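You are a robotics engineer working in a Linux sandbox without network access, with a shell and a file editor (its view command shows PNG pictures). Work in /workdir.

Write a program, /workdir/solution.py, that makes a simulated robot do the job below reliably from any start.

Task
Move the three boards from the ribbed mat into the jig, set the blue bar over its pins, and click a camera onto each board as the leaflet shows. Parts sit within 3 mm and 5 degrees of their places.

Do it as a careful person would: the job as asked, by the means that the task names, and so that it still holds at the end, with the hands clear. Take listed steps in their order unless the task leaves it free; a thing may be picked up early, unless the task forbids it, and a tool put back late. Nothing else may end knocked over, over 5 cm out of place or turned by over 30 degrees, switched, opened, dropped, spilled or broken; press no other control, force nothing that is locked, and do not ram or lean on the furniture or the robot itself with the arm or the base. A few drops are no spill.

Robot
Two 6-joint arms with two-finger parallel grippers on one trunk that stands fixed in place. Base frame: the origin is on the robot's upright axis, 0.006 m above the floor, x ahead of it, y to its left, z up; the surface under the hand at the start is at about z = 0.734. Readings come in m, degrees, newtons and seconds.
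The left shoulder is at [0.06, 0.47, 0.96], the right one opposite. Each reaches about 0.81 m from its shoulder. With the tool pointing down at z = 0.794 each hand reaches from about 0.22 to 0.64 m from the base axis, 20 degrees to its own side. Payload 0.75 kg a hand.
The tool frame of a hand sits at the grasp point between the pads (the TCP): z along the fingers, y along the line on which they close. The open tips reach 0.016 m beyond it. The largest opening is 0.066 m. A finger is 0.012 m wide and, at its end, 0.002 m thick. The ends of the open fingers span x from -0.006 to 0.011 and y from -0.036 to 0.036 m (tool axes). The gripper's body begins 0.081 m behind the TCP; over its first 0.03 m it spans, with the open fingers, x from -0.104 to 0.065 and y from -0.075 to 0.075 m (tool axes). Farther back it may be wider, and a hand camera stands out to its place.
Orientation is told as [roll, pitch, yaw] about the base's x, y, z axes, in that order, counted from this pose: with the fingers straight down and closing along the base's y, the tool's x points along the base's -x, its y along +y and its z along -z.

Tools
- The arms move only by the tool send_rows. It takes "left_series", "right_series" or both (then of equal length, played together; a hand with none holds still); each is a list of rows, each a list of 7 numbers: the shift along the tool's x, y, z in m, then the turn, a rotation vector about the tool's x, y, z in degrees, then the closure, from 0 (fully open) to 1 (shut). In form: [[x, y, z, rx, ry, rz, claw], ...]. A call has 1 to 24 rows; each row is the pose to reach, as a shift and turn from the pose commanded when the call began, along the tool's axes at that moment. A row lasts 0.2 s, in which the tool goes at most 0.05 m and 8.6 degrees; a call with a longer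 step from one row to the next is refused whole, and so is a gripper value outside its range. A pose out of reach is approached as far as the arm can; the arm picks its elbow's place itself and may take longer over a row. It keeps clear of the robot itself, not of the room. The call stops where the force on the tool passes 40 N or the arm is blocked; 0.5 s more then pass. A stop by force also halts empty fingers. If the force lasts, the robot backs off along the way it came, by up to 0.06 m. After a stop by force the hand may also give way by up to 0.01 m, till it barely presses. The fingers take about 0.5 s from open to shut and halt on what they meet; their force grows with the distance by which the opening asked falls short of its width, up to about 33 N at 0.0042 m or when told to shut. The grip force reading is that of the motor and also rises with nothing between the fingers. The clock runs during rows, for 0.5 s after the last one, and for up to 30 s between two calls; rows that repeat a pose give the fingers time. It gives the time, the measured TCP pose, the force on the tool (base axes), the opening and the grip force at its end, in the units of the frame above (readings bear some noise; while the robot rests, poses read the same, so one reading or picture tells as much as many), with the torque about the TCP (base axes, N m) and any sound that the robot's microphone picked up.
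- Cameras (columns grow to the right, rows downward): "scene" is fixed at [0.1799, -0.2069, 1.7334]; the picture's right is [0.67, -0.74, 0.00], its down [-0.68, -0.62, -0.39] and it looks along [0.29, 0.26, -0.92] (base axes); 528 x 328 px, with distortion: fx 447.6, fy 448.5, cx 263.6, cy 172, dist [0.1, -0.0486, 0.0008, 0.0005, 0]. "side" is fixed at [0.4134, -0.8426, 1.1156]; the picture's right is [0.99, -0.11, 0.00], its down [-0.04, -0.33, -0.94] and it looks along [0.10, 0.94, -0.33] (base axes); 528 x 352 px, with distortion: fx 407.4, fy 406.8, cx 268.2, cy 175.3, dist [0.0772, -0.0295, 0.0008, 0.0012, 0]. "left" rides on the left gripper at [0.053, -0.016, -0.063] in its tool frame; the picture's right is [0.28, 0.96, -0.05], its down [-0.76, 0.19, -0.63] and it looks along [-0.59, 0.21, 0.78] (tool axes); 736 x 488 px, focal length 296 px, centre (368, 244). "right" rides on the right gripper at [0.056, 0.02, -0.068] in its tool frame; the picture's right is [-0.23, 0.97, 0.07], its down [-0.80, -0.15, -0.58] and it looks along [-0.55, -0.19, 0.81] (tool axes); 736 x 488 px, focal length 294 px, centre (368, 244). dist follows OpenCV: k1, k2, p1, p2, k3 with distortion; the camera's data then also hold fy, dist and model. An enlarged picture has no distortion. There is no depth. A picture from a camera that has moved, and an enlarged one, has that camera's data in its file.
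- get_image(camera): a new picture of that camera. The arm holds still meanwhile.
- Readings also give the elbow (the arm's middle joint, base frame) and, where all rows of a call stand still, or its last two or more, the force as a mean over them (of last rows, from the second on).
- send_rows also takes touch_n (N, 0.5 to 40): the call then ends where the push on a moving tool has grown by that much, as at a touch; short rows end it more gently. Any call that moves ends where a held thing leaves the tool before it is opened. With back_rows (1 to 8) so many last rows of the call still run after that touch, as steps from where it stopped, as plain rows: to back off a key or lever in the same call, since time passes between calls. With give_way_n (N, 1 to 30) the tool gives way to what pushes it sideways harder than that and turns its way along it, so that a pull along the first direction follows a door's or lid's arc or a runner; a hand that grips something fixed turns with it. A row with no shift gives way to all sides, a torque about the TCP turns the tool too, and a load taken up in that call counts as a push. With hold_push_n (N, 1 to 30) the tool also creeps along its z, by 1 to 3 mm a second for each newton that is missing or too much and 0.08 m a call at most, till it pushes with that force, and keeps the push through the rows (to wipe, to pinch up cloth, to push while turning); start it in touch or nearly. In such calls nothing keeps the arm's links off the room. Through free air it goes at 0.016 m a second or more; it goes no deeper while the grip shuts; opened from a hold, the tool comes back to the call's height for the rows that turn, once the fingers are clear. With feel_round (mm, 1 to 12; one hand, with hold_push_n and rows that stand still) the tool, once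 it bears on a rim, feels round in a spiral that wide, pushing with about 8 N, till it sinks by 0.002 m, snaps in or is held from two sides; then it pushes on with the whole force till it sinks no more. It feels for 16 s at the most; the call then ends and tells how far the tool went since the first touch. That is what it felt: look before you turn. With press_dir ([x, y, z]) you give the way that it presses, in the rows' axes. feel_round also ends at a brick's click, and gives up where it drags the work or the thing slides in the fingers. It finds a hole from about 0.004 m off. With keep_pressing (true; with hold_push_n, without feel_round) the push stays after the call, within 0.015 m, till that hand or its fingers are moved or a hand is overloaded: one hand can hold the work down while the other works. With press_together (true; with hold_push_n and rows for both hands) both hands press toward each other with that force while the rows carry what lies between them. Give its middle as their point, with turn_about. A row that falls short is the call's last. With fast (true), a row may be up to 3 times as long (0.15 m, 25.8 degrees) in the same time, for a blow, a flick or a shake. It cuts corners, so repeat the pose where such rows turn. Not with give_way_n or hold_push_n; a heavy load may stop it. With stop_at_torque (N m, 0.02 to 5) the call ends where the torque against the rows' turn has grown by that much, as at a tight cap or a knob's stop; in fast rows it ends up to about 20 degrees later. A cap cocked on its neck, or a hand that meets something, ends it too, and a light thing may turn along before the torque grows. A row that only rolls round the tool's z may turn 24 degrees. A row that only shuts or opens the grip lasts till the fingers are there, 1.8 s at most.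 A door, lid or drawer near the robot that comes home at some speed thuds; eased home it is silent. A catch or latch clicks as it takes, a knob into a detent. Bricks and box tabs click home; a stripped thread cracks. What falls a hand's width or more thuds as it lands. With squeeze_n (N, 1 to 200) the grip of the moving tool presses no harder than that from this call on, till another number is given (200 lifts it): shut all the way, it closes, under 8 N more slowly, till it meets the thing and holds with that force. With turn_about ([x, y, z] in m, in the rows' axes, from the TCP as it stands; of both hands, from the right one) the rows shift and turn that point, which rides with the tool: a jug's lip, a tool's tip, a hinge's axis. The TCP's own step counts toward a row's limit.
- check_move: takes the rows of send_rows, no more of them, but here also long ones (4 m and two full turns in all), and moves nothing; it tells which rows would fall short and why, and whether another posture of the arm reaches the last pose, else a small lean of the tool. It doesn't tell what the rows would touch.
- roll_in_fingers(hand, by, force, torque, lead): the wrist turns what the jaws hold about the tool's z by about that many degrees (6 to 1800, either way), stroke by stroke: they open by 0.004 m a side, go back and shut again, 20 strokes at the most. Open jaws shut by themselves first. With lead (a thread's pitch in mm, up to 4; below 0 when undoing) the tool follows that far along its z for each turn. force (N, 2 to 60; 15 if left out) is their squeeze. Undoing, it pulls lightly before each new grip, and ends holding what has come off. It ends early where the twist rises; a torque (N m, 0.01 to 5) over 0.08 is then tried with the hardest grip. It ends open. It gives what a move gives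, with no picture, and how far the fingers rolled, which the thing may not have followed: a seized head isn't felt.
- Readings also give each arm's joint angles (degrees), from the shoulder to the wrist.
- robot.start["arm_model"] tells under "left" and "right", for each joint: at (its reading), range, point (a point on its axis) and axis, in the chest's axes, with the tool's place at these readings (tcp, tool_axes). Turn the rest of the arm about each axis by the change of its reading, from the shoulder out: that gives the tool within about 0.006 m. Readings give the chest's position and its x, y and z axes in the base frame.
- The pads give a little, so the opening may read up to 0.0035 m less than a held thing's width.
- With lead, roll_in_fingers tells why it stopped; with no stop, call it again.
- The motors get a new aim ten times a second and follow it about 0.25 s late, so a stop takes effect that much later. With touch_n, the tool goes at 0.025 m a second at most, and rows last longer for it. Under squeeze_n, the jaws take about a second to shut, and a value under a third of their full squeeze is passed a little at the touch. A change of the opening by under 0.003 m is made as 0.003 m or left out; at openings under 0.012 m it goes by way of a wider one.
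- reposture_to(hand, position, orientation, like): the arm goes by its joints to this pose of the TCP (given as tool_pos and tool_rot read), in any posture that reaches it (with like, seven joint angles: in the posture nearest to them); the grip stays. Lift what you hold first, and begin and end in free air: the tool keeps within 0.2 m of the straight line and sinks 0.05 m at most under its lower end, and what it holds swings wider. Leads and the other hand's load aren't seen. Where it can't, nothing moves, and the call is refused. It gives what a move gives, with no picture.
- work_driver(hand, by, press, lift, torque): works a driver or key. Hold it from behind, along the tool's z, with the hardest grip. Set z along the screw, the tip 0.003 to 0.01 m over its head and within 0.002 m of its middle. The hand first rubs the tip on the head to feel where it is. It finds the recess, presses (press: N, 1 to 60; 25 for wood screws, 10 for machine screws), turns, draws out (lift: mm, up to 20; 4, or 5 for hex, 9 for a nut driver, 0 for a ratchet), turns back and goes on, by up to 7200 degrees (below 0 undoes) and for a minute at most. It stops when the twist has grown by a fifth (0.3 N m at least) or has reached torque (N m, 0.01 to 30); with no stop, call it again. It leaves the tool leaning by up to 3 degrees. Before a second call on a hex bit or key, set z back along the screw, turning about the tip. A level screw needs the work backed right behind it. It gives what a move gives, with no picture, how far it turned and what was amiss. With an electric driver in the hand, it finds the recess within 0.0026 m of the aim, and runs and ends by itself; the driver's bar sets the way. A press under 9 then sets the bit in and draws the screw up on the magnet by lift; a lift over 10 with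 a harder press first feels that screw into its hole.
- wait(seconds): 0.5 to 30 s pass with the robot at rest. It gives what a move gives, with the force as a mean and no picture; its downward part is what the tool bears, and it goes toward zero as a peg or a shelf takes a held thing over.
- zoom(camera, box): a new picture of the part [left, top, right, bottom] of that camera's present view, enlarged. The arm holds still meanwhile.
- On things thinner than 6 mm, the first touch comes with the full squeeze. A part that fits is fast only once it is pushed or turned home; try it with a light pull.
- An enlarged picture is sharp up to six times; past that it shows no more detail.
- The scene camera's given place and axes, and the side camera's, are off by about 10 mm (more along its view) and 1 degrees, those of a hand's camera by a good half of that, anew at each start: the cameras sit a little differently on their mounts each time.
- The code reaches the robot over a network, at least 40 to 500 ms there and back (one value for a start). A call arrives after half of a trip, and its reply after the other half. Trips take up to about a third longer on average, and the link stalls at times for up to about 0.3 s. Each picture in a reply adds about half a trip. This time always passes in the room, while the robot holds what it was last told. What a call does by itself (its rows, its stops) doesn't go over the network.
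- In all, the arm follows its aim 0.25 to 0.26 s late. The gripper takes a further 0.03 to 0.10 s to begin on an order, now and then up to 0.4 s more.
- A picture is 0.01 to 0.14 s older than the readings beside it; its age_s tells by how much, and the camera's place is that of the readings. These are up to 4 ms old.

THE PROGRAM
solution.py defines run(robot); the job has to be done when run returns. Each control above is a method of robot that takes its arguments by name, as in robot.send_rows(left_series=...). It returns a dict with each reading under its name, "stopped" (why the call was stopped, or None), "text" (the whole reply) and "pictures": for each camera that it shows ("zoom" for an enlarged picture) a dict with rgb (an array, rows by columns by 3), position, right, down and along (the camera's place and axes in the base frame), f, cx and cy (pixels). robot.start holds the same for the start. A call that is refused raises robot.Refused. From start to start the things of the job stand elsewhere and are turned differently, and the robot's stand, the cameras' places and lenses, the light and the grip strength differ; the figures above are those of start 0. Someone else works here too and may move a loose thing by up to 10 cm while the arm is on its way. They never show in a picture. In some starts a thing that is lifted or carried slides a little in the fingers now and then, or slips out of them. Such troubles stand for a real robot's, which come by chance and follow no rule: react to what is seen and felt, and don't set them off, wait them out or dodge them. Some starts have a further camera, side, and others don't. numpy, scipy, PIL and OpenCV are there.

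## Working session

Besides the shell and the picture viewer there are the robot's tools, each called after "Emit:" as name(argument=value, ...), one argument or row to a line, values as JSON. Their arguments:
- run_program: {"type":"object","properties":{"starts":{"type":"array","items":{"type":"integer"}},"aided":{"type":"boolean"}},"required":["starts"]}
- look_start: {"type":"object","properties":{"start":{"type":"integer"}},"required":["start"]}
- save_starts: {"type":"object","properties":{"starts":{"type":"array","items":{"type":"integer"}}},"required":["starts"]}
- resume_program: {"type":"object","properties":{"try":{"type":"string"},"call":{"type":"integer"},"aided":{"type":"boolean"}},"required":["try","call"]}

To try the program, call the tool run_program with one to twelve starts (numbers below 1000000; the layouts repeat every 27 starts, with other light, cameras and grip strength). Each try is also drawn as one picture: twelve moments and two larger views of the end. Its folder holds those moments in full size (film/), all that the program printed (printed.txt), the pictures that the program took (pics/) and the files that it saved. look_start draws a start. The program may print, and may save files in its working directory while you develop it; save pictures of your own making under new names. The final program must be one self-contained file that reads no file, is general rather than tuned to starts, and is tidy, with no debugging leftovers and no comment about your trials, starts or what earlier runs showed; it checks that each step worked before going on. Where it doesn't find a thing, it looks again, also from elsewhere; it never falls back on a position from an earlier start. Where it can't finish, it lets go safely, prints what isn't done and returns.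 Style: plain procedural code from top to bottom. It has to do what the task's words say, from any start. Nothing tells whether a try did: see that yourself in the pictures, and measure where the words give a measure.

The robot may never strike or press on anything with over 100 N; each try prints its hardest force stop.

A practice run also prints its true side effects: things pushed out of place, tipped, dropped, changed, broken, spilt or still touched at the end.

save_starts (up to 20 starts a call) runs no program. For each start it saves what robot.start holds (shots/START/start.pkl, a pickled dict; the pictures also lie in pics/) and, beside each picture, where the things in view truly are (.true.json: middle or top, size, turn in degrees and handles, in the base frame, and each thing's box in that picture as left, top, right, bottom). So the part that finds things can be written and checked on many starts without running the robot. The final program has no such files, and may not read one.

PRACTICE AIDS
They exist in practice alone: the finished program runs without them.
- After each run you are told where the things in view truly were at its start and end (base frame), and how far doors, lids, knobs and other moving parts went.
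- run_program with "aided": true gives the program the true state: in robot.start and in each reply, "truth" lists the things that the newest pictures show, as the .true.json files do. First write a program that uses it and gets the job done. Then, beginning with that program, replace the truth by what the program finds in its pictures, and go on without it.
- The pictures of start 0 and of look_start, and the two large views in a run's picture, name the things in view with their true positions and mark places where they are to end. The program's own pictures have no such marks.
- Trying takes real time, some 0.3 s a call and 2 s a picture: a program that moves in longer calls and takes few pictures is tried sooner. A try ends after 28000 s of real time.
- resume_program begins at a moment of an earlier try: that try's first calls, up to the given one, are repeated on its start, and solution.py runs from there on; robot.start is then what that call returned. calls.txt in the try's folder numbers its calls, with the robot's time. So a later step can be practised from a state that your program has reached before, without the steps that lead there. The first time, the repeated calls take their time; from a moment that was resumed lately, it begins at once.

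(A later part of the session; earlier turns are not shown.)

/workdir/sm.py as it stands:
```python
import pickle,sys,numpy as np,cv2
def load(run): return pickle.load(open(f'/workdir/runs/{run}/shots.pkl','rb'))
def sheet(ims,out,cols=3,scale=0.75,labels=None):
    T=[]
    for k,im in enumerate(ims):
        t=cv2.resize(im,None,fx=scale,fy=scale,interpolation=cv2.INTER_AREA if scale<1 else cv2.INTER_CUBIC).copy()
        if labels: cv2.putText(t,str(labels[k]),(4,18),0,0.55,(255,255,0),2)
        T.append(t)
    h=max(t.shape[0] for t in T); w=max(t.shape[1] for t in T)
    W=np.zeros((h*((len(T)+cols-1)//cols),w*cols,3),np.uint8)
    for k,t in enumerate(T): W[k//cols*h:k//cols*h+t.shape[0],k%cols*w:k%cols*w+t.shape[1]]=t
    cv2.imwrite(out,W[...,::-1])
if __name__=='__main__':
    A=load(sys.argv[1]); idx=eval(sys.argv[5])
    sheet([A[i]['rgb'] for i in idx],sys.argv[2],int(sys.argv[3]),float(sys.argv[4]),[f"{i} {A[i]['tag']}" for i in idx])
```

```bash
cd /workdir && sed -n 321,620p job.py
```

```text
def approach(cell, arm, thing, grip):
    """Brings the open hand to just above its grip on the thing, looking at the thing anew at each stop."""
    open_to(arm, WIDEST)
    travel(cell, arm, aloft(cell, thing["place"] @ backed_off(grip, 70)))
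    locate(arm, thing, 32, 10)
    glide(arm, thing["place"] @ backed_off(grip, 40))
    locate(arm, thing, 8)
    open_to(arm, thing["kind"]["opening"])
    glide(arm, thing["place"] @ raised(grip, 16))
    locate(arm, thing, 4)
    close_in(arm, thing["place"] @ raised(grip, 9), 1.5, 3)
    locate(arm, thing, 2, 2)


def grasp(cell, arm, thing, grip):
    tilt = eased(cell, arm["side"], thing, thing["place"], grip[None])[1][0]
    approach(cell, arm, thing, tilt @ grip)
    before = thing["place"]
    close_in(arm, before @ tilt @ grip, 1.5, 1)
    locate(arm, thing, 3)
    if (inv(before) @ thing["place"])[2, 2] < 0.998:
        raise Mishap(f"a finger has tipped the {thing['kind']['name']}")
    set_opening(arm, 0, squeeze_n=thing["kind"]["squeeze"])
    thing.update(grip=inv(thing["place"] @ tilt) @ arm["hand"], side=arm["side"])
    check_hold(arm, thing)


def holds(arm, thing):
    return abs(arm["width"] - thing["kind"]["width"] + 1) < 3.5


def check_hold(arm, thing):
    """Measures how the thing sits in the fingers; it may have slid or turned between them."""
    if not holds(arm, thing):
        raise Mishap(f"the {thing['kind']['name']} is not in the fingers")
    thing["place"], *turned = (arm["hand"] @ pose(turn=(0, turn, 0)) @ inv(thing["grip"]) for turn in (0, 7, -7, 14, -14, 21, -21))
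    locate(arm, thing, 5, others=turned)
    thing["grip"] = inv(thing["place"]) @ arm["hand"]


def carry(cell, arm, thing, goal):
    kind, grip = thing["kind"], thing["grip"]
    travel(cell, arm, aloft(cell, goal @ grip, kind["travel"]), kind["travel"], [apply(inv(grip), outline_points(kind))])


def let_go(arm, thing):
    """Beside a snapped camera the fingers have little room and would lift its board, so they first slide out backwards."""
    bear_down(arm, 0)
    grip = thing.pop("grip")
    thing.update(place=arm["hand"] @ inv(grip), misses=0)
    if snapped(arm):
        set_opening(arm, arm["width"] + 3.4)
        glide(arm, thing["place"] @ pose((-9, 0, 0)) @ grip)
    else:
        set_opening(arm, thing["kind"]["opening"])
    glide(arm, raised(arm["hand"], 30))


def set_down(cell, arm, thing, spot):
    way = thing["kind"]["way_down"]
    carry(cell, arm, thing, spot @ way[0])
    glide(arm, *(spot @ step @ thing["grip"] for step in way))
    if not lower(arm, 40, 5):
        raise Mishap("the bench was not felt")
    let_go(arm, thing)
    thing["relays"] = thing.get("relays", 0) + 1


def snapped(arm):
    return "snap" in arm["heard"]


def seat_offset(arm, thing, jig, seat, reach):
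    """How the thing lies to its seat, both seen from where the hand stands."""
    if "grip" in thing:
        check_hold(arm, thing)
    else:
        locate(arm, thing, reach)
    locate(arm, jig, reach, 2 + reach / 5, thing)
    return inv(jig["place"] @ seat) @ thing["place"]


def on_seat(cell, arm, thing, seat):
    """Tells whether the thing is seen to lie on its seat by itself."""
    thing["place"] = cell["jig"]["place"] @ seat
    set_opening(arm, WIDEST)
    try:
        offset = seat_offset(arm, thing, cell["jig"], seat, 16)
    except Mishap:
        return False
    return norm(offset[:2, 3]) < 2.5 and offset[2, 3] < thing["kind"]["proud"] + 0.8 and norm(turn_of(offset)) < 4


def check_seat(cell, arm, thing, seat):
    if not on_seat(cell, arm, thing, seat):
        raise Mishap(f"the {thing['kind']['name']} is not seen on its seat")


def press_home(arm, thing, jig, seat, vigour):
    """Presses the held thing down; tells whether it is seen to touch its seat."""
    kind = thing["kind"]
    for force, radius in kind["seating"]:
        bear_down(arm, vigour * force)
        if radius:
            rattle(arm, vigour * radius)
        offset = seat_offset(arm, thing, jig, seat, 3)
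        lowest = apply(offset, corners_of(kind["boxes"][0]) * (.8, .8, 0))[:, 2].min()
        if snapped(arm) or lowest < kind["proud"] and norm([*offset[:2, 3], yaw_of(offset) / 2.5]) < vigour * kind["slack"]:
            return True
    return False


def click(arm, forces):
    """Presses harder and harder till a camera's plug is heard to snap in."""
    for force in forces:
        if not snapped(arm):
            bear_down(arm, force)


def tamp(cell, arm, camera):
    """Presses a camera that lies on its socket home with the shut fingers, from where the arm can press best."""
    grip = ON_LENS[np.argmin(awkwardness(ON_LENS) + strain(cell, arm["side"], camera, camera["place"], ON_LENS))]
    approach(cell, arm, camera, grip)
    set_opening(arm, 0)
    close_in(arm, camera["place"] @ raised(grip, 5), 1, 2.5)
    nudge(arm, camera["place"] @ raised(grip, -1), free=False)
    click(arm, (5, 10, 15, 20, 26, 32))
    bear_down(arm, 0)
    glide(arm, raised(arm["hand"], 30))
    if not snapped(arm):
        raise Mishap("the camera did not snap in")


def tilted_seat(cell, thing, seat):
    """The seat, tilted where that brings it within the arm's reach."""
    return seat @ eased(cell, thing["side"], thing, cell["jig"]["place"] @ seat, thing["grip"][None], thing["kind"]["way_in"])[1][0]


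def bring_over(cell, arm, thing, seat):
    """Carries the held thing to just above its seat, unless it all but lies there; gives the seat as the hand can reach it."""
    kind, jig = thing["kind"], cell["jig"]
    if offset_between(jig["place"] @ seat, thing["place"])[0] < 35:
        distance, angle = offset_between(np.eye(4), seat_offset(arm, thing, jig, seat, 32))
        if distance < 9 and angle < 20:
            return tilted_seat(cell, thing, seat)
    carry(cell, arm, thing, jig["place"] @ tilted_seat(cell, thing, seat) @ kind["way_in"][0])
    seat_offset(arm, thing, jig, seat, 32 + 10 * thing.get("misses", 0))
    goal = tilted_seat(cell, thing, seat)
    for steps in (kind["way_in"][:1], kind["way_in"][1:]):
        glide(arm, *(jig["place"] @ goal @ step @ thing["grip"] for step in steps))
        seat_offset(arm, thing, jig, seat, 8)
    return goal


def set_in(cell, arm, thing, seat):
    """Puts the held thing on its seat in the jig, guided by the hand's camera."""
    kind, jig, goal = thing["kind"], cell["jig"], bring_over(cell, arm, thing, seat)
    for vigour in (1, 1.2, 1.4, 1.6):
        for height in kind["descent"]:
            close_in(arm, raised(jig["place"] @ goal @ thing["grip"], height), kind["play"] + (height - kind["descent"][-1]) / 5, 2)
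            seat_offset(arm, thing, jig, seat, 2)
        nudge(arm, raised(jig["place"] @ goal @ thing["grip"], -0.5), free=False)
        if press_home(arm, thing, jig, seat, vigour):
            break
        bear_down(arm, 0)
    else:
        raise Mishap(f"the {kind['name']} does not go home")
    if kind is CAMERA and offset_between(seat, goal)[1] < 6:
        click(arm, (8, 13, 18))
    let_go(arm, thing)
    if kind is CAMERA and not snapped(arm):
        check_seat(cell, arm, thing, seat)
        tamp(cell, arm, thing)
    check_seat(cell, arm, thing, seat)


def recover(cell, arm, thing):
    """Gets the hand clear after a mishap and looks for the thing if it is lost; gives a list of what there is to go on with."""
    kind = thing["kind"]
    if "grip" in thing and (snapped(arm) or not holds(arm, thing)):
        let_go(arm, thing)
    withdraw(cell, arm, kind["travel"])
    take_aim(arm)
    if "grip" in thing:
        thing.update(place=arm["hand"] @ inv(thing["grip"]), misses=thing.get("misses", 0) + 1)
    if "grip" in thing or snapped(arm):
        return [thing]
    cell["things"] = [other for other in cell["things"] if other is not thing]
    return search(cell, kind, 1, thing["place"], arm["side"])


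def bring(cell, kind, seats, chosen=()):
    """Brings the handiest thing of the kind to one of the seats, by way of the bench if no one grip suits both ends.

    Gives the thing, and whether it was seen on its seat: a camera that has snapped in is never taken off again."""
    upset = False
    for _ in range(TRIES):
        try:
            if upset:
                chosen = recover(cell, arm, thing)
                if snapped(arm):
                    break
            things, upset = chosen or [thing for thing in things_of(cell, kind) if "seat" not in thing], False
            if not things:
                survey(cell, [(kind, len(things_of(cell, kind)) + 1)], BENCH_POINTS, 2 * kind["field"])
                continue
            way, thing = min(((plan(cell, thing, seats), thing) for thing in things), key=lambda pair: pair[0]["cost"])
            arm, upset = use(cell, way["side"]), True
            arm["heard"] = ""
            if "grip" not in thing:
                grasp(cell, arm, thing, way["grip"])
            if "seat" in way:
                set_in(cell, arm, thing, way["seat"])
            else:
                set_down(cell, arm, thing, way["spot"])
            chosen, upset = [thing], False
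            if "seat" in way:
                break
        except Mishap as mishap:
            print("Trying again, as", mishap)
    else:
        raise Mishap(f"no {kind['name']} could be put in its place")
    thing["seat"] = way["seat"]
    return thing, not upset


def load_jig(jig, thing, added):
    """A seated thing hides some of the jig's edges, while the added ones, its own, from now on help to find the jig."""
    kind, seen = jig["kind"], inv(jig["place"]) @ thing["place"]
    thing["seat"] = seat = pose((*seen[:2, 3], thing["seat"][2, 3]), (0, 0, yaw_of(seen)))
    jig["kind"] = {**kind, "covers": kind["covers"] + [(seat, box) for box in thing["kind"]["boxes"]],
                   "stages": [(np.vstack([edges, moved(more, seat)]), min(grain, 2)) for (edges, grain), more in zip(kind["stages"], added)]}


# ---------------------------------------------------------------- the job


def set_up(cell):
    for arm in cell["arms"].values():
        take_aim(arm)
        park(cell, arm)
    for side, arm in cell["arms"].items():
        if not calibrate(arm) and not any(calibrate(overlook(cell, side, point, 200)) for point in np.array(BENCH_POINTS[:5])):
            raise Mishap(f"the {side} fingers were not made out")
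    if not survey(cell, [(BOARD, 3), (JIG, 1), (BAR, 1), (REST, 1)], BENCH_POINTS, 300):
        raise Mishap("not all things were found")
    cell["jig"] = things_of(cell, JIG)[0]
    cell["bench"] = np.mean([thing["place"][2, 3] - thing["kind"]["tops"][0] for thing in cell["things"]])
    cell["floor"] = (np.eye(4), (-2000, 2000, -2000, 2000, 0, cell["bench"]))
    cell["fixed"] += [cell["floor"], (cell["jig"]["place"], BEHIND_JIG)]
    cell["fixed"] += [(pose((ahead, 0, 0)) @ board["place"], MAT_UNDER_BOARD) for board in things_of(cell, BOARD) for ahead in (0, 60)]


def work(cell, undone):
    for seat in IN_SLOT[sum("seat" in board for board in things_of(cell, BOARD)):]:
        load_jig(cell["jig"], bring(cell, BOARD, [seat])[0], (BOARD_ROUGH, np.vstack([BOARD_ROUGH, BOARD_FINE])))
        undone.pop(0)
    if "seat" not in things_of(cell, BAR)[0]:
        load_jig(cell["jig"], bring(cell, BAR, ON_PINS)[0], (BAR_EDGES[::3], BAR_EDGES[:0]))
        undone.pop(0)
    if not things_of(cell, CAMERA):
        search(cell, CAMERA, 4, things_of(cell, REST)[0]["place"])
    boards = sorted(things_of(cell, BOARD), key=lambda board: -board["seat"][1, 3])
    for number, board in list(enumerate(boards, 1))[sum("seat" in camera for camera in things_of(cell, CAMERA)):]:
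        camera, seen = bring(cell, CAMERA, [board["seat"] @ ON_BOARD])
        last = camera
        if not seen and not on_seat(cell, cell["arms"][camera["side"]], board, board["seat"]):
            last = bring(cell, BOARD, [board["seat"]], [board])[0]
        if seen or on_seat(cell, cell["arms"][last["side"]], camera, camera["seat"]):
            undone.remove(f"camera {number}")


def clear_hands(cell):
    """Puts down what is still held and takes both hands out of the way."""
    for thing in cell["things"]:
        if "grip" in thing:
            spots, cramped = free_spots(cell, thing)
            costs = cramped + strain(cell, thing["side"], thing, spots, thing["grip"], thing["kind"]["way_down"])
            set_down(cell, cell["arms"][thing["side"]], thing, spots[costs.argmin()])
    for arm in cell["arms"].values():
        park(cell, arm)


def run(robot):
    cell = {"arms": {side: make_arm(robot, side) for side in SHOULDERS}, "things": [], "bench": 740.0, "fixed": [PLATFORM]}
    undone = ["board 1", "board 2", "board 3", "the bar", "camera 1", "camera 2", "camera 3"]
    try:
        set_up(cell)
        work(cell, undone)
    except Mishap as mishap:
        print("Giving up, as", mishap)
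    try:
        clear_hands(cell)
    except Mishap as mishap:
        print("The hands are not clear, as", mishap)
    print("Not done: " + ", ".join(undone) if undone else "Done.")
```

```bash
cd /workdir && cat dev.py build.py ed.py kp.sh lg.sh dry.py; cat x.py
```

```text
# ======== development hooks
import sys as _sys, pickle as _pickle, os as _os, traceback as _tb, time as _time
np.set_printoptions(suppress=True, precision=1, linewidth=200)
_n = [0]; _calls = [0]; _os.makedirs('ov', exist_ok=True)
_home_in = home_in
def _draw(view, shape, place, reach):
    im = np.clip(view['rgb'], 0, 255).astype(np.uint8); im[view['open'] == 0] = im[view['open'] == 0] // 2 + np.uint8((40, 0, 0))
    pts, edge, across, found = match_edges(view, shape, place, reach)
    if len(pts):
        at = pixels(view, apply(inv(view['pose']) @ place, pts)); good = found & (abs(((at - edge) * across).sum(1)) < 1.3)
        for (x, y), g in zip(at, good): cv2.circle(im, (int(round(x * 8)), int(round(y * 8))), 10, (0, 255, 0) if g else (255, 0, 255), -1, 16, 3)
    return im
def home_in(view, kind, guess, reach, twist):
    stages = kind['stages']; place, share = _home_in(view, kind, guess, reach, twist); _n[0] += 1; d = inv(guess[0]) @ place
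    f = _sys._getframe(); names = []
    while f: names.append(f.f_code.co_name); f = f.f_back
    who = '<'.join([x for x in names[1:7] if x not in ('sight', 'locate', 'run', '_run', 'bring', 'seat_offset', 'check_seat')][:1])
    _log(f"  #{_n[0]} c{_calls[0]} {kind['name']} {who} r{reach} q{share:.2f} d{d[:3, 3]} {turn_of(d)}")
    cv2.imwrite(f'ov/{_n[0]}.jpg', _draw(view, shape_from(apply(inv(place), view['pose'][:3, 3]), stages[-1][0], kind), place, stages[-1][1])[..., ::-1])
    _pickle.dump((dict(view, rgb=cv2.imencode('.png', np.clip(view['rgb'] + .5, 0, 255).astype(np.uint8))[1], open=cv2.imencode('.png', view['open'])[1]), kind if kind['name'] == 'jig' else kind['name'], guess, reach, twist, None, place, share), open(f'ov/{_n[0]}.pkl', 'wb'))
    return place, share
def _log(*a):
    with open('log.txt', 'a') as f: _print(*a, file=f)
_print = print
def print(*a):
    _log(*a)
    if isinstance(a[0], str) and a[0][:1].isupper(): _print(f'c{_calls[0]}', ' '.join(map(str, a)).replace('Trying again, as ', '').replace('arm was stopped: stopped in ', '').replace('; the commanded pose is now the measured one', '')[:100])
_drive = drive; _moves = []
def drive(arm, angles, step, free=True):
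    m = dict(side=arm['side'], q0=joints_now(arm), want=np.array(angles), step=step, free=free, aim0=arm['aim'], trim=arm['trim'].copy(), hold='grip' in str([t.keys() for t in _cell.get('things', [])]))
    _drive(arm, angles, step, free); m.update(q1=joints_now(arm), aim1=arm['aim']); _moves.append(m); _pickle.dump(_moves, open('moves.pkl', 'wb'))
_cell = {}
_set_up = set_up
def set_up(cell):
    global _cell
    _cell = cell; _set_up(cell)
_nudge = nudge
def nudge(arm, goal, free=True):
    d = (goal - arm['hand'])[:3, 3]; _nudge(arm, goal, free)
    _log(f"    nudge c{_calls[0]} {d} miss {(arm['hand'] - goal)[:3, 3]} spare {spare_reach(arm['side'], arm['hand'][None])} F{arm['reply'][arm['side'] + '_contact_force']} w{arm['width']:.1f}")
class _Robot:
    def __init__(s, r): s.r = r; s.start = r.start; s.Refused = r.Refused
    def __getattr__(s, k):
        def call(**kw):
            _calls[0] += 1; rep = getattr(s.r, k)(**kw)
            extra = [l for l in rep['text'].split('\n') if any(w in l.lower() for w in ('sound', 'heard', 'click', 'thud'))]
            if extra or rep.get('stopped'): _log('    !!', _calls[0], extra, rep.get('stopped'))
            return rep
        return call
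KINDS = {k['name']: k for k in (BOARD, BAR, CAMERA, JIG, REST)}
def checkpoint(cell, label=''):
    state = dict(cell, jig=None, things=[dict(t, kind=t['kind']['name'], **({'stages': t['kind']['stages'], 'covers': t['kind']['covers']} if t['kind']['name'] == 'jig' else {})) for t in cell['things']],
                 arms={s: {k: v for k, v in a.items() if k not in ('robot', 'lens', 'reply')} | {'lens': {'f': a['lens']['f'], 'centre': a['lens']['centre'], 'shape': a['lens']['open'].shape}} for s, a in cell['arms'].items()})
    _pickle.dump(state, open(f'state{_calls[0]}.pkl', 'wb')); _log(f'== state {_calls[0]} {label} cpu {_time.process_time():.0f}')
def restore(robot):
    global _cell
    import base64
    cell = _cell = _pickle.loads(base64.b64decode(_STATE)); _calls[0] = _CALL
    for t in cell['things']: t['kind'] = dict(JIG, stages=t.pop('stages'), covers=t.pop('covers')) if 'stages' in t else KINDS[t['kind']]
    for a in cell['arms'].values():
        a['robot'] = robot; a['lens']['open'] = np.ones(a['lens']['shape'], np.uint8)
    cell['jig'] = things_of(cell, JIG)[0]
    reply = robot.wait(seconds=0.5)
    for a in cell['arms'].values(): note(a, reply)
    return cell
_bring = bring
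def bring(cell, kind, *a):
    checkpoint(cell, kind['name']); return _bring(cell, kind, *a)
_set_in = set_in
def set_in(cell, *a):
    checkpoint(cell, 'set_in'); return _set_in(cell, *a)
_run = run
def run(robot):
    t = _time.time()
    try: _run(_Robot(robot))
    except Exception: _log(_tb.format_exc()); _print(_tb.format_exc()[-300:])
    _print('real', round(_time.time() - t), 'cpu', round(_time.process_time()))
_s = [0]
def snap(arm, cam='side', size=110, dz=-20):
    r = arm['robot']; p = r.start['pictures'].get(cam) or r.start['pictures']['scene']; cam = cam if cam in r.start['pictures'] else 'scene'
    v = make_view(p); loc = apply(inv(v['pose']), arm['hand'][:3, 3] + (0, 0, dz)); u = pixels(v, loc); h, w = p['rgb'].shape[:2]
    e = np.array([1, h / w]) * max(size * v['f'] / loc[2], w / 12); c = np.clip(u - e, 0, np.array([w, h]) - 2 * e)
    im = r.zoom(camera=cam, box=[*c.tolist(), *(c + 2 * e).tolist()])['pictures']['zoom']['rgb']; _s[0] += 1
    cv2.imwrite(f'ov/{1000 + _s[0]}.jpg', im[..., ::-1]); _log(f'  snap {1000 + _s[0]}')
TRIES = 12
_seat_offset = seat_offset
def seat_offset(arm, thing, *a):
    d = _seat_offset(arm, thing, *a); _log(_sys._getframe(1).f_code.co_name if 'grip' in thing else 'check', thing['kind']['name'], d[:3, 3], turn_of(d)); return d
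_rattle = rattle
def rattle(arm, r):
    z = arm['hand'][:3, 3]; _rattle(arm, r); _log(f"    rattle c{_calls[0]} {r:.1f} moved {arm['hand'][:3, 3] - z}")
_fit = fit
def fit(sights, *a):
    r = _fit(sights, *a)
    if len(sights) == 2: _log(f'calibrate q{r[1]:.2f}')
    return r
_glide = glide
def glide(arm, *goals):
    z = arm['hand'][:3, 3]; _glide(arm, *goals)
    if _sys._getframe(1).f_code.co_name == 'let_go': _log(f"    out c{_calls[0]} moved {arm['hand'][:3, 3] - z} w{arm['width']:.1f}")
_plan = plan
def plan(cell, thing, seats):
    way = _plan(cell, thing, seats); g = way['grip']
    _log('plan', thing['kind']['name'], thing['place'][:3, 3], f"cost {way['cost']:.1f}", way['side'], f"lean {np.degrees(np.arctan2(g[0, 2], -g[2, 2])):.0f}", 'flip' if g[0, 0] > 0 else 'normal', ('spot', way['spot'][:3, 3].round().tolist(), round(yaw_of(way['spot']))) if 'spot' in way else '')
    return way
_bear_down = bear_down
def bear_down(arm, force):
    z = arm['hand'][:3, 3]; _bear_down(arm, force)
    if force: _log(f"    press c{_calls[0]} {force:.0f} moved {arm['hand'][:3, 3] - z} F{arm['reply'][arm['side'] + '_contact_force']} q{joints_now(arm)[1:3]} w{arm['width']:.1f}")
import sys,base64,re
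src=open('vis.py').read()+'\n\n'+open('mot.py').read().replace('from vis import *\n\n','')+'\n\n'+open('job.py').read().replace('from mot import *\n\n','')
for extra in sys.argv[1:]:
    if extra.endswith('.pkl'): src+=f"\n_STATE = {base64.b64encode(open(extra,'rb').read())!r}\n_CALL = {re.findall('[0-9]+',extra)[-1]}\n"
    else: src+=open(extra).read()
open('solution.py','w').write(src); compile(src,'solution.py','exec'); print(len(src.split('\n')),'lines')
import re
def sub(f, a, b):
    s=open(f).read(); assert s.count(a)==1,(f,a,s.count(a)); open(f,'w').write(s.replace(a,b))
def fn(f, name, new):
    s=open(f).read(); m=re.search(r'^def '+name+r'\(.*?(?=\n\n\n|\Z)',s,re.S|re.M); assert m,name
    new=new.strip('\n'); s=s[:m.start()]+new+s[m.end()+(0 if new else 3):]; open(f,'w').write(s.rstrip('\n')+'\n')
for r in runs/$1_*; do mkdir -p keep/$(basename $r); cp -r $r/ov $r/log.txt $r/*.pkl keep/$(basename $r)/; done
# lg.sh RUN from to : log lines between calls
awk -v a=$2 -v b=$3 '{if (match($0,/ c[0-9]+ /)) c=substr($0,RSTART+2,RLENGTH-3)+0} c>=a && c<=b' keep/$1/log.txt | sed 's/spare /s/; s/; the commanded.*//; s/  */ /g; s/\[ /[/g; s/ \]/]/g' | cut -c1-125
from job import *
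from stats import truth
import pickle,sys
np.set_printoptions(suppress=True,precision=0,linewidth=200)
J=pickle.load(open('jigs.pkl','rb'))
def make(i):
    T=truth(i); x,y,yaw,z=J[i]; b=z*1000
    f=lambda n:[t for t in T if n in t['name']]
    P=lambda t,z,off=0:pose((t['centre'][0]*1000,t['centre'][1]*1000,z),(0,0,t['yaw']+off))
    things=[{'kind':JIG,'place':pose((x*1000,y*1000,b+8),(0,0,yaw))}]
    for t in f('terminal board'):
        p=P(t,b+24,90); pr=[np.array(r['centre'][:2])*1000 for r in f('printer')]
        if min(norm(apply(p,(95,0,0))[:2]-q) for q in pr)>min(norm(apply(p,(-95,0,0))[:2]-q) for q in pr): p=P(t,b+24,-90)
        things.append({'kind':BOARD,'place':p})
    things+=[{'kind':BAR,'place':P(t,b+17)} for t in f('hold-down')]
    mods=[{'kind':CAMERA,'place':P(t,b+15,90)@pose((6.6,0,0))} for t in f('scanner camera')]
    r=f('module rest'); things.append({'kind':REST,'place':P(r[0],b+15) if r else pose((*np.mean([m['place'][:2,3] for m in mods],0),b+15))})
    things+=mods
    cell={'jig':things[0],'things':things,'bench':b,'fixed':[PLATFORM]}
    cell["floor"] = (np.eye(4), (-2000, 2000, -2000, 2000, 0, b))
    cell["fixed"] += [cell["floor"], (things[0]["place"], BEHIND_JIG)]+[(pose((a,0,0))@t["place"], MAT_UNDER_BOARD) for t in things_of(cell, BOARD) for a in (0,60)]
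    return cell
def dry(cell,kind,base,seats):
    thing=None; out=''
    for _ in range(4):
        things=[thing] if thing else [t for t in things_of(cell,kind) if 'seat' not in t]
        way,thing=min(((plan(cell,t,[inv(cell['jig']['place'])@base['place']@s for s in seats]),t) for t in things),key=lambda p:p[0]['cost']); g=way['grip']
        out+=f"{way['side'][0].upper()}{np.degrees(np.arctan2(g[0, 2], -g[2, 2])):.0f}{'f' if g[0,0]>0 else 'n'}"
        if 'spot' in way: thing['place']=way['spot']; thing['relays']=thing.get('relays',0)+1; out+=f"({way['spot'][0,3]:.0f},{way['spot'][1,3]:.0f})>"
        else: thing['place']=base['place']@way['seat']; thing['seat']=way['seat']; return thing,out+f"={way['cost']:.0f}"
    return thing,out+'FAIL'
if __name__=='__main__':
  for i in eval(sys.argv[1]):
    cell=make(i); jig=cell['things'][0]; o=[]; bs=[]
    for seat in IN_SLOT: b,s=dry(cell,BOARD,jig,[seat]); bs.append(b); o.append(s)
    o.append('|'+dry(cell,BAR,jig,ON_PINS)[1]+'|')
    for b in bs: o.append(dry(cell,CAMERA,b,[ON_BOARD])[1])
    print(i,*o,flush=True)

PLUG = pose((-15.45, -2.5, 0))
def attempt(cell, arm, thing, seat, goal, forces=(9, 15)):
    jig = cell['jig']
    glide(arm, raised(arm['hand'], 6), raised(jig['place'] @ goal @ thing['grip'], 12)); seat_offset(arm, thing, jig, seat, 8)
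    for _ in range(2):
        try: close_in(arm, raised(jig['place'] @ goal @ thing['grip'], 5), .7, 2.5)
        except Mishap: pass
        _seat_offset(arm, thing, jig, seat, 2)
    nudge(arm, raised(jig['place'] @ goal @ thing['grip'], -.5), free=False)
    d = inv(PLUG) @ _seat_offset(arm, thing, jig, seat, 2) @ PLUG
    for f in forces:
        if not snapped(arm): bear_down(arm, f)
    e = inv(PLUG) @ _seat_offset(arm, thing, jig, seat, 2) @ PLUG
    print('X', d[:3, 3], turn_of(d), snapped(arm), e[:3, 3], turn_of(e), arm['reply'][arm['side'] + '_contact_force'][2])
    bear_down(arm, 0)
    return snapped(arm)
def finish(cell, arm, thing, seat):
    let_go(arm, thing); set_opening(arm, WIDEST); thing['place'] = cell['jig']['place'] @ seat
    locate(arm, thing, 8, 25)
    e = inv(PLUG) @ _seat_offset(arm, thing, cell['jig'], seat, 6) @ PLUG; print('Free', e[:3, 3], turn_of(e)); thing['seat'] = seat
def fetch(cell, seat):
    way, thing = min(((plan(cell, t, [seat]), t) for t in things_of(cell, CAMERA) if 'seat' not in t), key=lambda p: p[0]['cost'])
    arm = use(cell, way['side']); arm['heard'] = ''; grasp(cell, arm, thing, way['grip']); return arm, thing
def show(tag, cell, arm, thing, seat, roll):
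    base = cell['jig']['place'] @ seat @ pose((0, 0, 1.5))
    thing['place'] = base; locate(arm, thing, 4, 8, others=[base @ pose(turn=(roll, 0, 0))]); locate(arm, cell['jig'], 3, 2, thing)
    e = inv(cell['jig']['place'] @ seat) @ thing['place']; print(tag, e[:3, 3], turn_of(e), round(arm['width'], 1), snapped(arm))
def _run(robot):
    cell = restore(robot); jig = cell['jig']
    jig['kind']['covers'][-1] = (jig['kind']['covers'][-1][0], BAR['boxes'][0])
    seat = [b['seat'] @ ON_BOARD for b in sorted(things_of(cell, BOARD), key=lambda board: -board["seat"][1, 3])][0]
    thing = [t for t in cell['things'] if 'grip' in t][0]; arm = cell['arms'][thing['side']]
    bring_over(cell, arm, thing, seat); g = make_grips((0, 0, .8), [42], (180,))[0]
    for roll, squeeze in ((12, 32), (12, 5), (14, 32), (12, 32)):
        way = seat @ pose((0, 0, 1.4), (roll, 0, 0))
        glide(arm, raised(arm['hand'], 10), raised(jig['place'] @ way @ thing['grip'], 20)); _seat_offset(arm, thing, jig, seat, 10)
        close_in(arm, raised(jig['place'] @ way @ thing['grip'], 7), .7, 2); _seat_offset(arm, thing, jig, seat, 3)
        nudge(arm, raised(jig['place'] @ way @ thing['grip'], -1.5), free=False); bear_down(arm, 2)
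        show(f'Held {roll}', cell, arm, thing, seat, roll); bear_down(arm, 0)
        set_opening(arm, arm['width'] + 3.4); show('Open', cell, arm, thing, seat, roll)
        set_opening(arm, 0, squeeze_n=squeeze); show(f'Shut {squeeze}', cell, arm, thing, seat, roll)
        set_opening(arm, arm['width'] + 3.4); show('Open', cell, arm, thing, seat, roll)
        glide(arm, raised(arm['hand'], 30)); set_opening(arm, 30); locate(arm, jig, 8); locate(arm, thing, 8, 20)
        e = inv(jig['place'] @ seat) @ thing['place']; print('Up', e[:3, 3], turn_of(e))
        if snapped(arm): break
        grasp(cell, arm, thing, g)
```

```bash
cd /workdir && grep -n "Trying\|^plan\|== state" keep/039_start1/log.txt | cut -c1-160; sh lg.sh 039_start1 425 510 | grep -v nudge | head -60
```

```text
12:== state 29 board cpu 7
13:plan board [415.8 145.4 769. ] cost 4.1 left lean 30 flip 
14:plan board [399.1 240.7 769.5] cost 4.6 left lean 30 flip 
15:plan board [390.6 361.1 762.3] cost 4.5 left lean 30 flip 
25:== state 43 set_in cpu 8
54:== state 74 board cpu 12
55:plan board [399.1 240.7 769.5] cost 11.1 left lean -15 normal ('spot', [290.0, -125.0, 753.0], 90)
56:plan board [390.6 361.1 762.3] cost 10.3 left lean -15 normal ('spot', [290.0, -125.0, 753.0], 90)
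69:plan board [ 290.7 -123.1  755.2] cost 4.7 right lean 35 flip 
78:== state 114 set_in cpu 15
112:== state 150 board cpu 21
113:plan board [399.1 240.7 769.5] cost 6.4 left lean 15 flip ('spot', [310.0, -50.0, 753.0], -105)
129:plan board [313.1 -50.4 756.8] cost 1.5 right lean 15 flip 
139:== state 194 set_in cpu 24
172:== state 227 bar cpu 29
173:plan bar [ 391.  -162.2  763.2] cost 0.6 right lean -10 normal 
182:== state 242 set_in cpu 30
217:== state 281 camera cpu 38
218:plan camera [ 603.6 -329.2  765.8] cost 10.5 right lean 15 flip ('spot', [290.0, 100.0, 747.0], 90)
219:plan camera [ 643.8 -296.1  764. ] cost 10.5 right lean 15 flip ('spot', [290.0, 100.0, 747.0], 90)
220:plan camera [ 616.6 -253.1  760.6] cost 10.7 right lean 20 flip ('spot', [290.0, 100.0, 747.0], 90)
221:plan camera [ 561.7 -299.2  761.3] cost 10.1 right lean 10 flip ('spot', [350.0, -50.0, 747.0], -30)
235:plan camera [349.9 -49.  752.1] cost 5.9 left lean 35 flip 
244:== state 319 set_in cpu 57
284:Trying again, as the camera did not snap in
286:plan camera [596.5  46.6 762. ] cost 16.1 left lean 45 flip 
295:== state 388 set_in cpu 65
320:== state 416 camera cpu 70
321:plan camera [ 603.6 -329.2  765.8] cost 25.5 right lean 45 flip 
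322:plan camera [ 643.8 -296.1  764. ] cost 27.6 right lean 40 flip 
323:plan camera [ 616.6 -253.1  760.6] cost 28.6 right lean 15 flip ('spot', [350.0, -125.0, 747.0], 75)
332:== state 432 set_in cpu 80
335:Trying again, as the jig was not seen where it was expected
336:plan camera [608.8 -38.  853. ] cost 23.5 right lean 45 flip 
337:== state 440 set_in cpu 82
340:Trying again, as the jig was not seen where it was expected
341:plan camera [609.7 -34.5 855.4] cost 27.1 right lean 45 flip ('spot', [410.0, 25.0, 747.0], 15)
346:plan camera [412.8  27.1 752.9] cost 24.0 right lean 45 flip 
356:== state 467 set_in cpu 86
359:Trying again, as the jig was not seen where it was expected
360:plan camera [610.1 -40.3 858. ] cost 36.4 right lean 44 flip ('spot', [410.0, 25.0, 747.0], 15)
366:plan camera [409.9  28.2 753.4] cost 23.9 right lean 45 flip 
376:== state 496 set_in cpu 90
382:Trying again, as the jig was not seen where it was expected
383:plan camera [595.9 -56.2 825.5] cost 12.6 right lean 44 flip 
384:== state 505 set_in cpu 93
410:== state 529 camera cpu 97
411:plan camera [ 643.8 -296.1  764. ] cost 3.1 right lean 25 flip 
412:plan camera [ 616.6 -253.1  760.6] cost 3.3 right lean 25 flip 
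424:== state 548 set_in cpu 99
 #151 c426 camera approach r4 q1.00 d[1.6 1.1 0.9] [-0.1 -0.3 -0.]
 #152 c428 camera approach r2 q1.00 d[0.3 0.5 0.1] [-0. -0.2 -0.]
 #153 c430 camera grasp r3 q0.99 d[0.4 0.6 0.1] [-0.1 -0.2 -0.1]
 #154 c432 camera check_hold r5 q0.95 d[0.4 -0.4 0.1] [0.1 -0.1 -0.2]
== state 432 set_in cpu 80
 #155 c437 camera check_hold r5 q0.90 d[0.1 -0. -1.7] [-0.3 -0.3 -0.]
 #156 c438 jig bring_over r32 q0.19 d[35.2 -4.7 -11.] [-0.7 1. 7.3]
Trying again, as the jig was not seen where it was expected
plan camera [608.8 -38. 853.] cost 23.5 right lean 45 flip 
== state 440 set_in cpu 82
 #157 c442 camera check_hold r5 q0.91 d[0. 0. -0.] [-0.1 -0.1 -0.]
 #158 c443 jig bring_over r42 q0.19 d[36. 3.3 9.3] [0.2 -0.1 0.5]
Trying again, as the jig was not seen where it was expected
plan camera [609.7 -34.5 855.4] cost 27.1 right lean 45 flip ('spot', [410.0, 25.0, 747.0], 15)
 out c453 moved [0.2 0.2 30.7] w17.3
plan camera [412.8 27.1 752.9] cost 24.0 right lean 45 flip 
 #159 c456 camera approach r32 q1.00 d[4.4 -5.6 1.] [-1.5 -0.8 0.4]
 #160 c458 camera approach r8 q0.99 d[-2.4 2.5 -0.9] [-1.9 -1.1 -0.5]
 #161 c460 camera approach r4 q1.00 d[-0.9 1.6 0.1] [-0.8 -0.3 -0.3]
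 #162 c462 camera approach r2 q1.00 d[-0.4 1. 0.] [-0.3 -0. -0.1]
 #163 c465 camera grasp r3 q0.97 d[-0.3 0.7 -0.1] [-0.1 -0. -0.]
 #164 c467 camera check_hold r5 q0.94 d[-0.2 -1.9 1.1] [1.8 -0.1 -1.7]
== state 467 set_in cpu 86
 #165 c470 camera check_hold r5 q0.93 d[0. -0. 0.] [0.1 -0.5 -0.]
 #166 c471 jig bring_over r32 q0.19 d[7.5 -31.2 9.6] [-0.5 -0.8 1.]
Trying again, as the jig was not seen where it was expected
plan camera [610.1 -40.3 858.] cost 36.4 right lean 44 flip ('spot', [410.0, 25.0, 747.0], 15)
 out c482 moved [-0.8 0.6 29.8] w17.3
plan camera [409.9 28.2 753.4] cost 23.9 right lean 45 flip 
 #167 c485 camera approach r32 q1.00 d[4.4 -5.4 0.7] [-1.5 -0.8 0.9]
 #168 c487 camera approach r8 q0.99 d[-2.1 2.7 -1.1] [-2.1 -1.3 -0.6]
 #169 c489 camera approach r4 q1.00 d[-1.2 1.9 0.2] [-0.5 -0.3 -0.2]
 #170 c491 camera approach r2 q1.00 d[-0.2 0.4 -0.] [-0.1 -0.1 0.1]
 #171 c494 camera grasp r3 q0.98 d[-0.2 0.7 0.1] [-0.1 -0. -0.1]
 #172 c496 camera check_hold r5 q0.98 d[0.2 0.2 0.2] [-1.4 0. -0.4]
== state 496 set_in cpu 90
 #173 c499 camera check_hold r5 q0.88 d[0. 0.1 -0.6] [1.1 -0.3 -0.3]
 #174 c500 jig bring_over r32 q0.68 d[-16.7 -15.7 2.3] [-1.1 -0.5 -0.7]
bring_over camera [8. 11.3 67.2] [-2.2 0.2 0.1]
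 #175 c502 camera check_hold r5 q0.92 d[0. 0.1 0.] [0.9 -0.1 0.3]
 #176 c503 jig bring_over r8 q0.37 d[-1.8 -0.1 2.6] [-0.7 -1.5 0.6]
Trying again, as the jig was not seen where it was expected
plan camera [595.9 -56.2 825.5] cost 12.6 right lean 44 flip 
== state 505 set_in cpu 93
 #177 c507 camera check_hold r5 q0.84 d[0. -0. -0.] [-0.2 -0. -0.]
 #178 c508 jig bring_over r42 q0.60 d[0.8 -0.6 6.8] [-1.8 -3.2 -0.8]
bring_over camera [-2. -3.9 57.2] [1.6 3.2 0.7]
 #179 c510 camera check_hold r5 q0.94 d[-0. 0. 0.] [0.5 0. 0.1]
```

```bash
cd /workdir && grep -n "Trying\|^plan\|== state" keep/039_start7/log.txt | cut -c1-160; sh lg.sh 039_start7 280 310 | head -60
```

```text
9:== state 23 board cpu 6
10:plan board [425.7 296.4 757.5] cost 8.8 left lean 20 flip ('spot', [270.0, -100.0, 739.0], -90)
11:plan board [429.4 203.  757.1] cost 8.8 left lean 20 flip ('spot', [270.0, -100.0, 739.0], -90)
12:plan board [425.2 102.3 756.1] cost 8.4 left lean 10 flip ('spot', [270.0, -75.0, 739.0], -90)
25:plan board [269.6 -70.9 741.5] cost 2.9 right lean 25 flip 
34:== state 61 set_in cpu 10
63:== state 90 board cpu 13
64:plan board [425.7 296.4 757.5] cost 7.7 left lean 10 flip ('spot', [270.0, -25.0, 739.0], -90)
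65:plan board [429.4 203.  757.1] cost 7.5 left lean -10 normal ('spot', [290.0, 25.0, 739.0], -75)
79:plan board [291.7  26.3 741.9] cost 1.7 right lean 5 flip 
89:== state 133 set_in cpu 16
121:== state 165 board cpu 22
122:plan board [425.7 296.4 757.5] cost 7.3 left lean 15 flip ('spot', [270.0, 50.0, 739.0], -90)
135:plan board [270.5  51.5 741.4] cost 1.8 right lean -10 normal 
145:== state 206 set_in cpu 25
177:== state 238 bar cpu 30
178:plan bar [ 357.1 -328.5  748.7] cost 0.7 right lean -15 normal 
187:== state 251 set_in cpu 31
236:Trying again, as the hand did not get to its goal
238:Trying again, as the right arm was stopped: stopped in row 7 (right hand): the arm was blocked; the commanded pose is now the measured one
240:Trying again, as the right arm was stopped: stopped in row 11 (right hand): the arm was blocked; the commanded pose is now the measured one
243:plan bar [ 482.4 -136.7  769.3] cost 1.1 right lean -10 normal 
253:== state 323 set_in cpu 40
297:== state 369 camera cpu 48
298:plan camera [ 521.4 -423.5  746.9] cost 4.9 right lean 40 flip 
299:plan camera [ 521.6 -371.9  750.6] cost 8.1 right lean 45 flip 
300:plan camera [ 560.5 -376.7  743.6] cost 9.0 right lean -0 flip ('spot', [290.0, -250.0, 733.0], -150)
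301:plan camera [ 560.4 -425.   740.7] cost 9.2 right lean -15 normal ('spot', [330.0, -300.0, 733.0], 135)
310:== state 382 set_in cpu 60
341:== state 416 camera cpu 66
342:plan camera [ 521.6 -371.9  750.6] cost 1.3 right lean 15 flip 
343:plan camera [ 560.5 -376.7  743.6] cost 5.4 right lean 5 flip 
344:plan camera [ 560.4 -425.   740.7] cost 6.0 right lean -15 normal ('spot', [370.0, -100.0, 733.0], -150)
357:== state 433 set_in cpu 74
384:== state 459 camera cpu 80
385:plan camera [ 560.5 -376.7  743.6] cost 2.9 right lean -0 flip 
386:plan camera [ 560.4 -425.   740.7] cost 4.1 right lean -0 flip 
395:== state 473 set_in cpu 82
 rattle c280 4.0 moved [0. 0.4 -0.3]
 #105 c281 bar check_hold r5 q0.93 d[-0.5 -0.3 0.1] [0. -0.2 0.2]
 #106 c282 jig press_home r3 q0.82 d[-0.1 0.1 0.2] [0.1 0. 0.]
press_home bar [-7.4 -0.4 -1.4] [-1.4 -1.8 0.2]
 nudge c285 [-1. -7.6 28.6] miss [-3.7 8.2 -6.] s[68.6] F[3.7, 6.7, -9.5] w15.2
 nudge c286 [3.7 -8.2 6.] miss [-5.1 8. -6.1] s[67.6] F[5.3, 8.2, -11.3] w15.2
 nudge c287 [5.1 -8. 6.1] miss [-7. 7.8 -6.] s[67.2] F[3.9, 9.2, -12.6] w15.2
 nudge c288 [7. -7.8 6.] miss [-6.6 7.4 -6.1] s[65.8] F[4.4, 9.4, -14.8] w15.2
 nudge c289 [6.6 -7.4 6.1] miss [-6.3 6.9 -6.1] s[64.6] F[5.9, 11.6, -16.3] w15.2
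 nudge c290 [6.3 -6.9 6.1] miss [-5.8 6.3 -6.2] s[63.4] F[5.7, 11.7, -17.9] w15.2
 nudge c291 [5.8 -6.3 6.2] miss [-6.3 5.9 -6.2] s[63.1] F[4.5, 10.7, -18.5] w15.2
 nudge c292 [6.3 -5.9 6.2] miss [-5.2 5.3 -6.4] s[62.] F[5.2, 12.5, -18.2] w15.2
 nudge c293 [5.2 -5.3 6.4] miss [-5. 4.9 -6.5] s[61.9] F[6.3, 12.7, -17.7] w15.2
 nudge c294 [5. -4.9 6.5] miss [-5.1 4.5 -6.5] s[61.7] F[6.5, 13.7, -17.2] w15.6
 nudge c295 [5.1 -4.5 6.5] miss [-4.5 4.1 -6.6] s[61.3] F[5.8, 12.7, -17.3] w15.6
 nudge c296 [4.5 -4.1 6.6] miss [-4.3 3.6 -6.7] s[60.9] F[6.8, 14.1, -16.8] w15.6
 nudge c297 [4.3 -3.6 6.7] miss [-4.1 3.3 -6.7] s[61.] F[7.4, 13.7, -17.5] w15.6
 nudge c298 [4.1 -3.3 6.7] miss [-4.1 3. -6.5] s[61.2] F[8.7, 15.7, -17.4] w15.6
Trying again, as the hand did not get to its goal
 !! 299 [] stopped in row 7 (right hand): the arm was blocked
Trying again, as the right arm was stopped: stopped in row 7 (right hand): the arm was blocked
 !! 300 [] stopped in row 11 (right hand): the arm was blocked
Trying again, as the right arm was stopped: stopped in row 11 (right hand): the arm was blocked
 out c303 moved [13.8 -14.8 63.] w36.0
 #107 c309 bar discover r10 q0.93 d[-0.6 -1. 3.4] [0. 0.4 0.2]
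plan bar [482.4 -136.7 769.3] cost 1.1 right lean -10 normal 
```

```bash
cd /workdir && sh lg.sh 039_start7 250 282 | head -60; sh lg.sh 039_start7 323 369 | grep -v check_hold | head -50; cat ov.py; python ov.py 039_start1 "(156,174,176,178)" 2
```

```text
 #90 c251 bar check_hold r5 q0.87 d[1.2 -0.3 -0.2] [-0. -0.1 0.]
== state 251 set_in cpu 31
 #91 c254 bar check_hold r5 q0.90 d[-3.7 -1. -8.3] [-0. -6.6 0.9]
 #92 c255 jig bring_over r32 q0.84 d[-3.5 -4.3 -2.4] [0.2 0.5 -0.1]
bring_over bar [-8.9 -2.4 59.8] [0.3 -7.2 1.4]
 #93 c257 bar check_hold r5 q0.89 d[1.1 0. 0.3] [0. 0.5 -0.1]
 #94 c258 jig bring_over r8 q0.88 d[3.8 -1.4 1.] [0. 0.1 -0.1]
bring_over bar [2.1 -4.4 50.2] [-0.3 0.1 -0.]
 #95 c260 bar check_hold r5 q0.88 d[0.3 0.1 0.6] [0. 0.3 -0.1]
 #96 c261 jig bring_over r8 q0.87 d[0.7 -0.4 0.2] [0. 0. -0.1]
bring_over bar [0.7 -0.2 37.5] [-0. 0.5 -0.3]
 nudge c262 [-1.2 2.6 -6.8] miss [-0.7 -0.7 -0.6] s[70.] F[-1.3, -0.8, 0.4] w15.2
 #97 c263 bar check_hold r5 q0.90 d[3.2 0.2 -0.2] [0. 0.7 -0.4]
 #98 c264 jig set_in r2 q0.86 d[0.7 -0.7 -0.2] [-0.2 -0.2 -0.1]
set_in bar [2.3 -2.7 30.4] [-1. 1.6 -0.1]
 nudge c265 [1.9 3. -2.6] miss [-0.2 -1.5 0.1] s[68.6] F[-2.4, -0.8, 0.8] w15.2
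 nudge c266 [0.2 1.5 -0.1] miss [0.3 -0.2 -0.8] s[68.1] F[-1.1, -0.8, 0.2] w15.2
 #99 c267 bar check_hold r5 q0.73 d[2.5 -1.3 -7.8] [-0.1 -5.2 0.7]
 #100 c268 jig set_in r2 q0.85 d[0.1 0.3 -0.1] [0. -0.1 0.1]
set_in bar [1.7 -2.7 20.2] [-0.7 -2.8 0.9]
 nudge c270 [0.9 2.9 -23.7] miss [0.9 -0.2 1.4] s[63.4] F[-0.4, -1.1, 1.7] w15.2
 press c271 5 moved [0.1 0.1 -0.6] F[-1.1, -0.6, 8.2] q[47.5 83.6] w15.2
 rattle c272 2.0 moved [0.1 -0.1 -0.2]
 #101 c273 bar check_hold r5 q0.91 d[-5.2 0.6 0.4] [-0. -0.2 -0.3]
 #102 c274 jig press_home r3 q0.82 d[2.1 -1.3 -0.] [0. -0.1 -0.2]
press_home bar [-6.5 -0.5 -1.4] [-1.2 -1.9 0.1]
 press c275 5 moved [-0.1 0. 0.] F[-1.9, -1.4, 8.9] q[47.5 83.7] w15.2
 rattle c276 3.0 moved [0.1 -0.6 -0.1]
 #103 c277 bar check_hold r5 q0.95 d[-0.7 -0.1 0.] [0. -0.3 0.1]
 #104 c278 jig press_home r3 q0.82 d[-0. -0. 0.2] [-0.1 -0. -0.]
press_home bar [-6.6 -0.4 -1.3] [-1.4 -1.9 0.1]
 press c279 5 moved [0. 0. 0.] F[-2.1, -1.0, 9.9] q[47.5 83.8] w15.2
 rattle c280 4.0 moved [0. 0.4 -0.3]
 #105 c281 bar check_hold r5 q0.93 d[-0.5 -0.3 0.1] [0. -0.2 0.2]
 #106 c282 jig press_home r3 q0.82 d[-0.1 0.1 0.2] [0.1 0. 0.]
press_home bar [-7.4 -0.4 -1.4] [-1.4 -1.8 0.2]
== state 323 set_in cpu 40
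 #115 c325 jig bring_over r32 q0.81 d[-3.4 0.3 -1.7] [-0.1 -0.2 0.1]
bring_over bar [-7.2 10.1 -0.1] [2.6 -2. 4.9]
 #117 c329 jig bring_over r32 q0.82 d[-3.8 3.2 0.3] [0.2 0.2 0.4]
bring_over bar [7.3 3.4 69.] [-0. 0.4 -1.3]
 #119 c332 jig bring_over r8 q0.84 d[0.1 -1.4 -1.] [-0.2 0. -0.1]
bring_over bar [-0.4 -1. 54.3] [0.3 0.1 0.1]
 #121 c335 jig bring_over r8 q0.83 d[1.3 -1. 0.1] [-0.1 -0. -0.1]
bring_over bar [0. -0.6 38.7] [0.3 0.3 -0.]
 nudge c336 [-1.1 1.8 -8.3] miss [-1.8 -1.4 -1.8] s[70.] F[-2.6, -1.1, -0.7] w15.2
 nudge c337 [1.8 1.4 0.] miss [-2.2 -1.6 -1.5] s[69.7] F[-2.8, -1.7, -0.4] w15.2
 nudge c338 [2.2 1.6 3.3] miss [-0.2 0.9 0.1] s[70.3] F[1.5, 1.5, -3.1] w15.2
 #123 c340 jig set_in r2 q0.85 d[0.4 -0.6 -0.2] [-0. 0. -0.1]
set_in bar [-2.6 -2.6 30.9] [-0.2 0.7 0.4]
 nudge c341 [0.4 -1.5 -4.3] miss [1.6 1.4 1.8] s[69.7] F[-0.4, 0.0, 0.0] w15.2
 nudge c342 [-1.6 -1.4 -1.8] miss [0. 0.9 0.2] s[69.3] F[-1.7, -1.5, -1.4] w15.2
 nudge c343 [-0. -0.9 -0.2] miss [0. 0.9 0.2] s[69.3] F[-1.5, -0.9, -1.5] w15.2
 nudge c344 [-0. -0.9 -0.2] miss [0. 0.9 0.2] s[69.3] F[-2.2, -1.5, -0.2] w15.2
 nudge c345 [-0. -0.9 -0.2] miss [0.2 -1.2 -0.8] s[69.1] F[-2.3, -1.1, -1.2] w15.2
 nudge c346 [-0.2 1.2 0.] miss [0.2 -1.2 0.] s[69.1] F[-0.9, 0.0, -1.8] w15.2
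 nudge c347 [-0.2 1.2 0.] miss [-1.2 0.1 -0.4] s[69.1] F[-2.6, 0.2, -0.8] w15.2
 nudge c348 [1.2 -0.1 0.] miss [-0.3 0.5 -0.2] s[68.9] F[-1.8, -1.0, -1.4] w15.2
 #125 c350 jig set_in r2 q0.86 d[0.5 -0.1 0.2] [-0.1 0. -0.]
set_in bar [-1.3 -2.6 24.5] [-0.3 0.3 0.4]
 nudge c352 [0.8 -0.5 -24.8] miss [0.9 -0.6 2.1] s[63.6] F[-2.9, -2.4, 3.8] w15.2
 press c353 5 moved [0.2 0. -0.1] F[0.7, 0.3, 6.3] q[49.2 76.4] w15.2
 rattle c354 2.0 moved [-0.4 -0.2 -0.1]
 #127 c356 jig press_home r3 q0.81 d[1.7 -1.4 0.2] [-0.2 -0.3 -0.1]
press_home bar [-0.7 -0.6 1.1] [-0.8 -0.2 -0.]
 out c359 moved [2.6 1.7 31.3] w36.4
 #128 c361 bar on_seat r16 q0.88 d[-2.5 -3. -0.4] [-0. -0.6 0.3]
 #129 c362 jig on_seat r16 q0.85 d[-2.4 2.5 0.1] [0.4 0.1 0.2]
check bar [-0.4 -0.7 -0.7] [0.1 -1. 0.1]
 #130 c366 camera discover r2.5 q1.00 d[-0.2 0.1 0.3] [1.1 0.8 0.6]
 #131 c367 camera discover r2.5 q1.00 d[-0.2 0.1 0.4] [1.7 0.3 0.6]
 #132 c368 camera discover r2.5 q0.90 d[0.2 -0.2 0.3] [-1.5 -0.2 -0.9]
 #133 c369 camera discover r2.5 q0.89 d[0.2 -0.2 0.3] [-1.6 -0.1 -1.2]
== state 369 camera cpu 48
plan camera [521.4 -423.5 746.9] cost 4.9 right lean 40 flip 
plan camera [521.6 -371.9 750.6] cost 8.1 right lean 45 flip 
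plan camera [560.5 -376.7 743.6] cost 9.0 right lean -0 flip ('spot', [290.0, -250.0, 733.0], -150)
plan camera [560.4 -425. 740.7] cost 9.2 right lean -15 normal ('spot', [330.0, -300.0, 733.0], 135)
import sys,cv2,glob
from sm import sheet
run=sorted(glob.glob(f'runs/*{sys.argv[1]}'))[-1]; idx=list(eval(sys.argv[2])); cols=int(sys.argv[3]) if len(sys.argv)>3 else 4
sheet([cv2.imread(f'{run}/ov/{i}.jpg')[...,::-1] for i in idx],'v/a.png',cols,min(1,1600/736/cols),idx)
```

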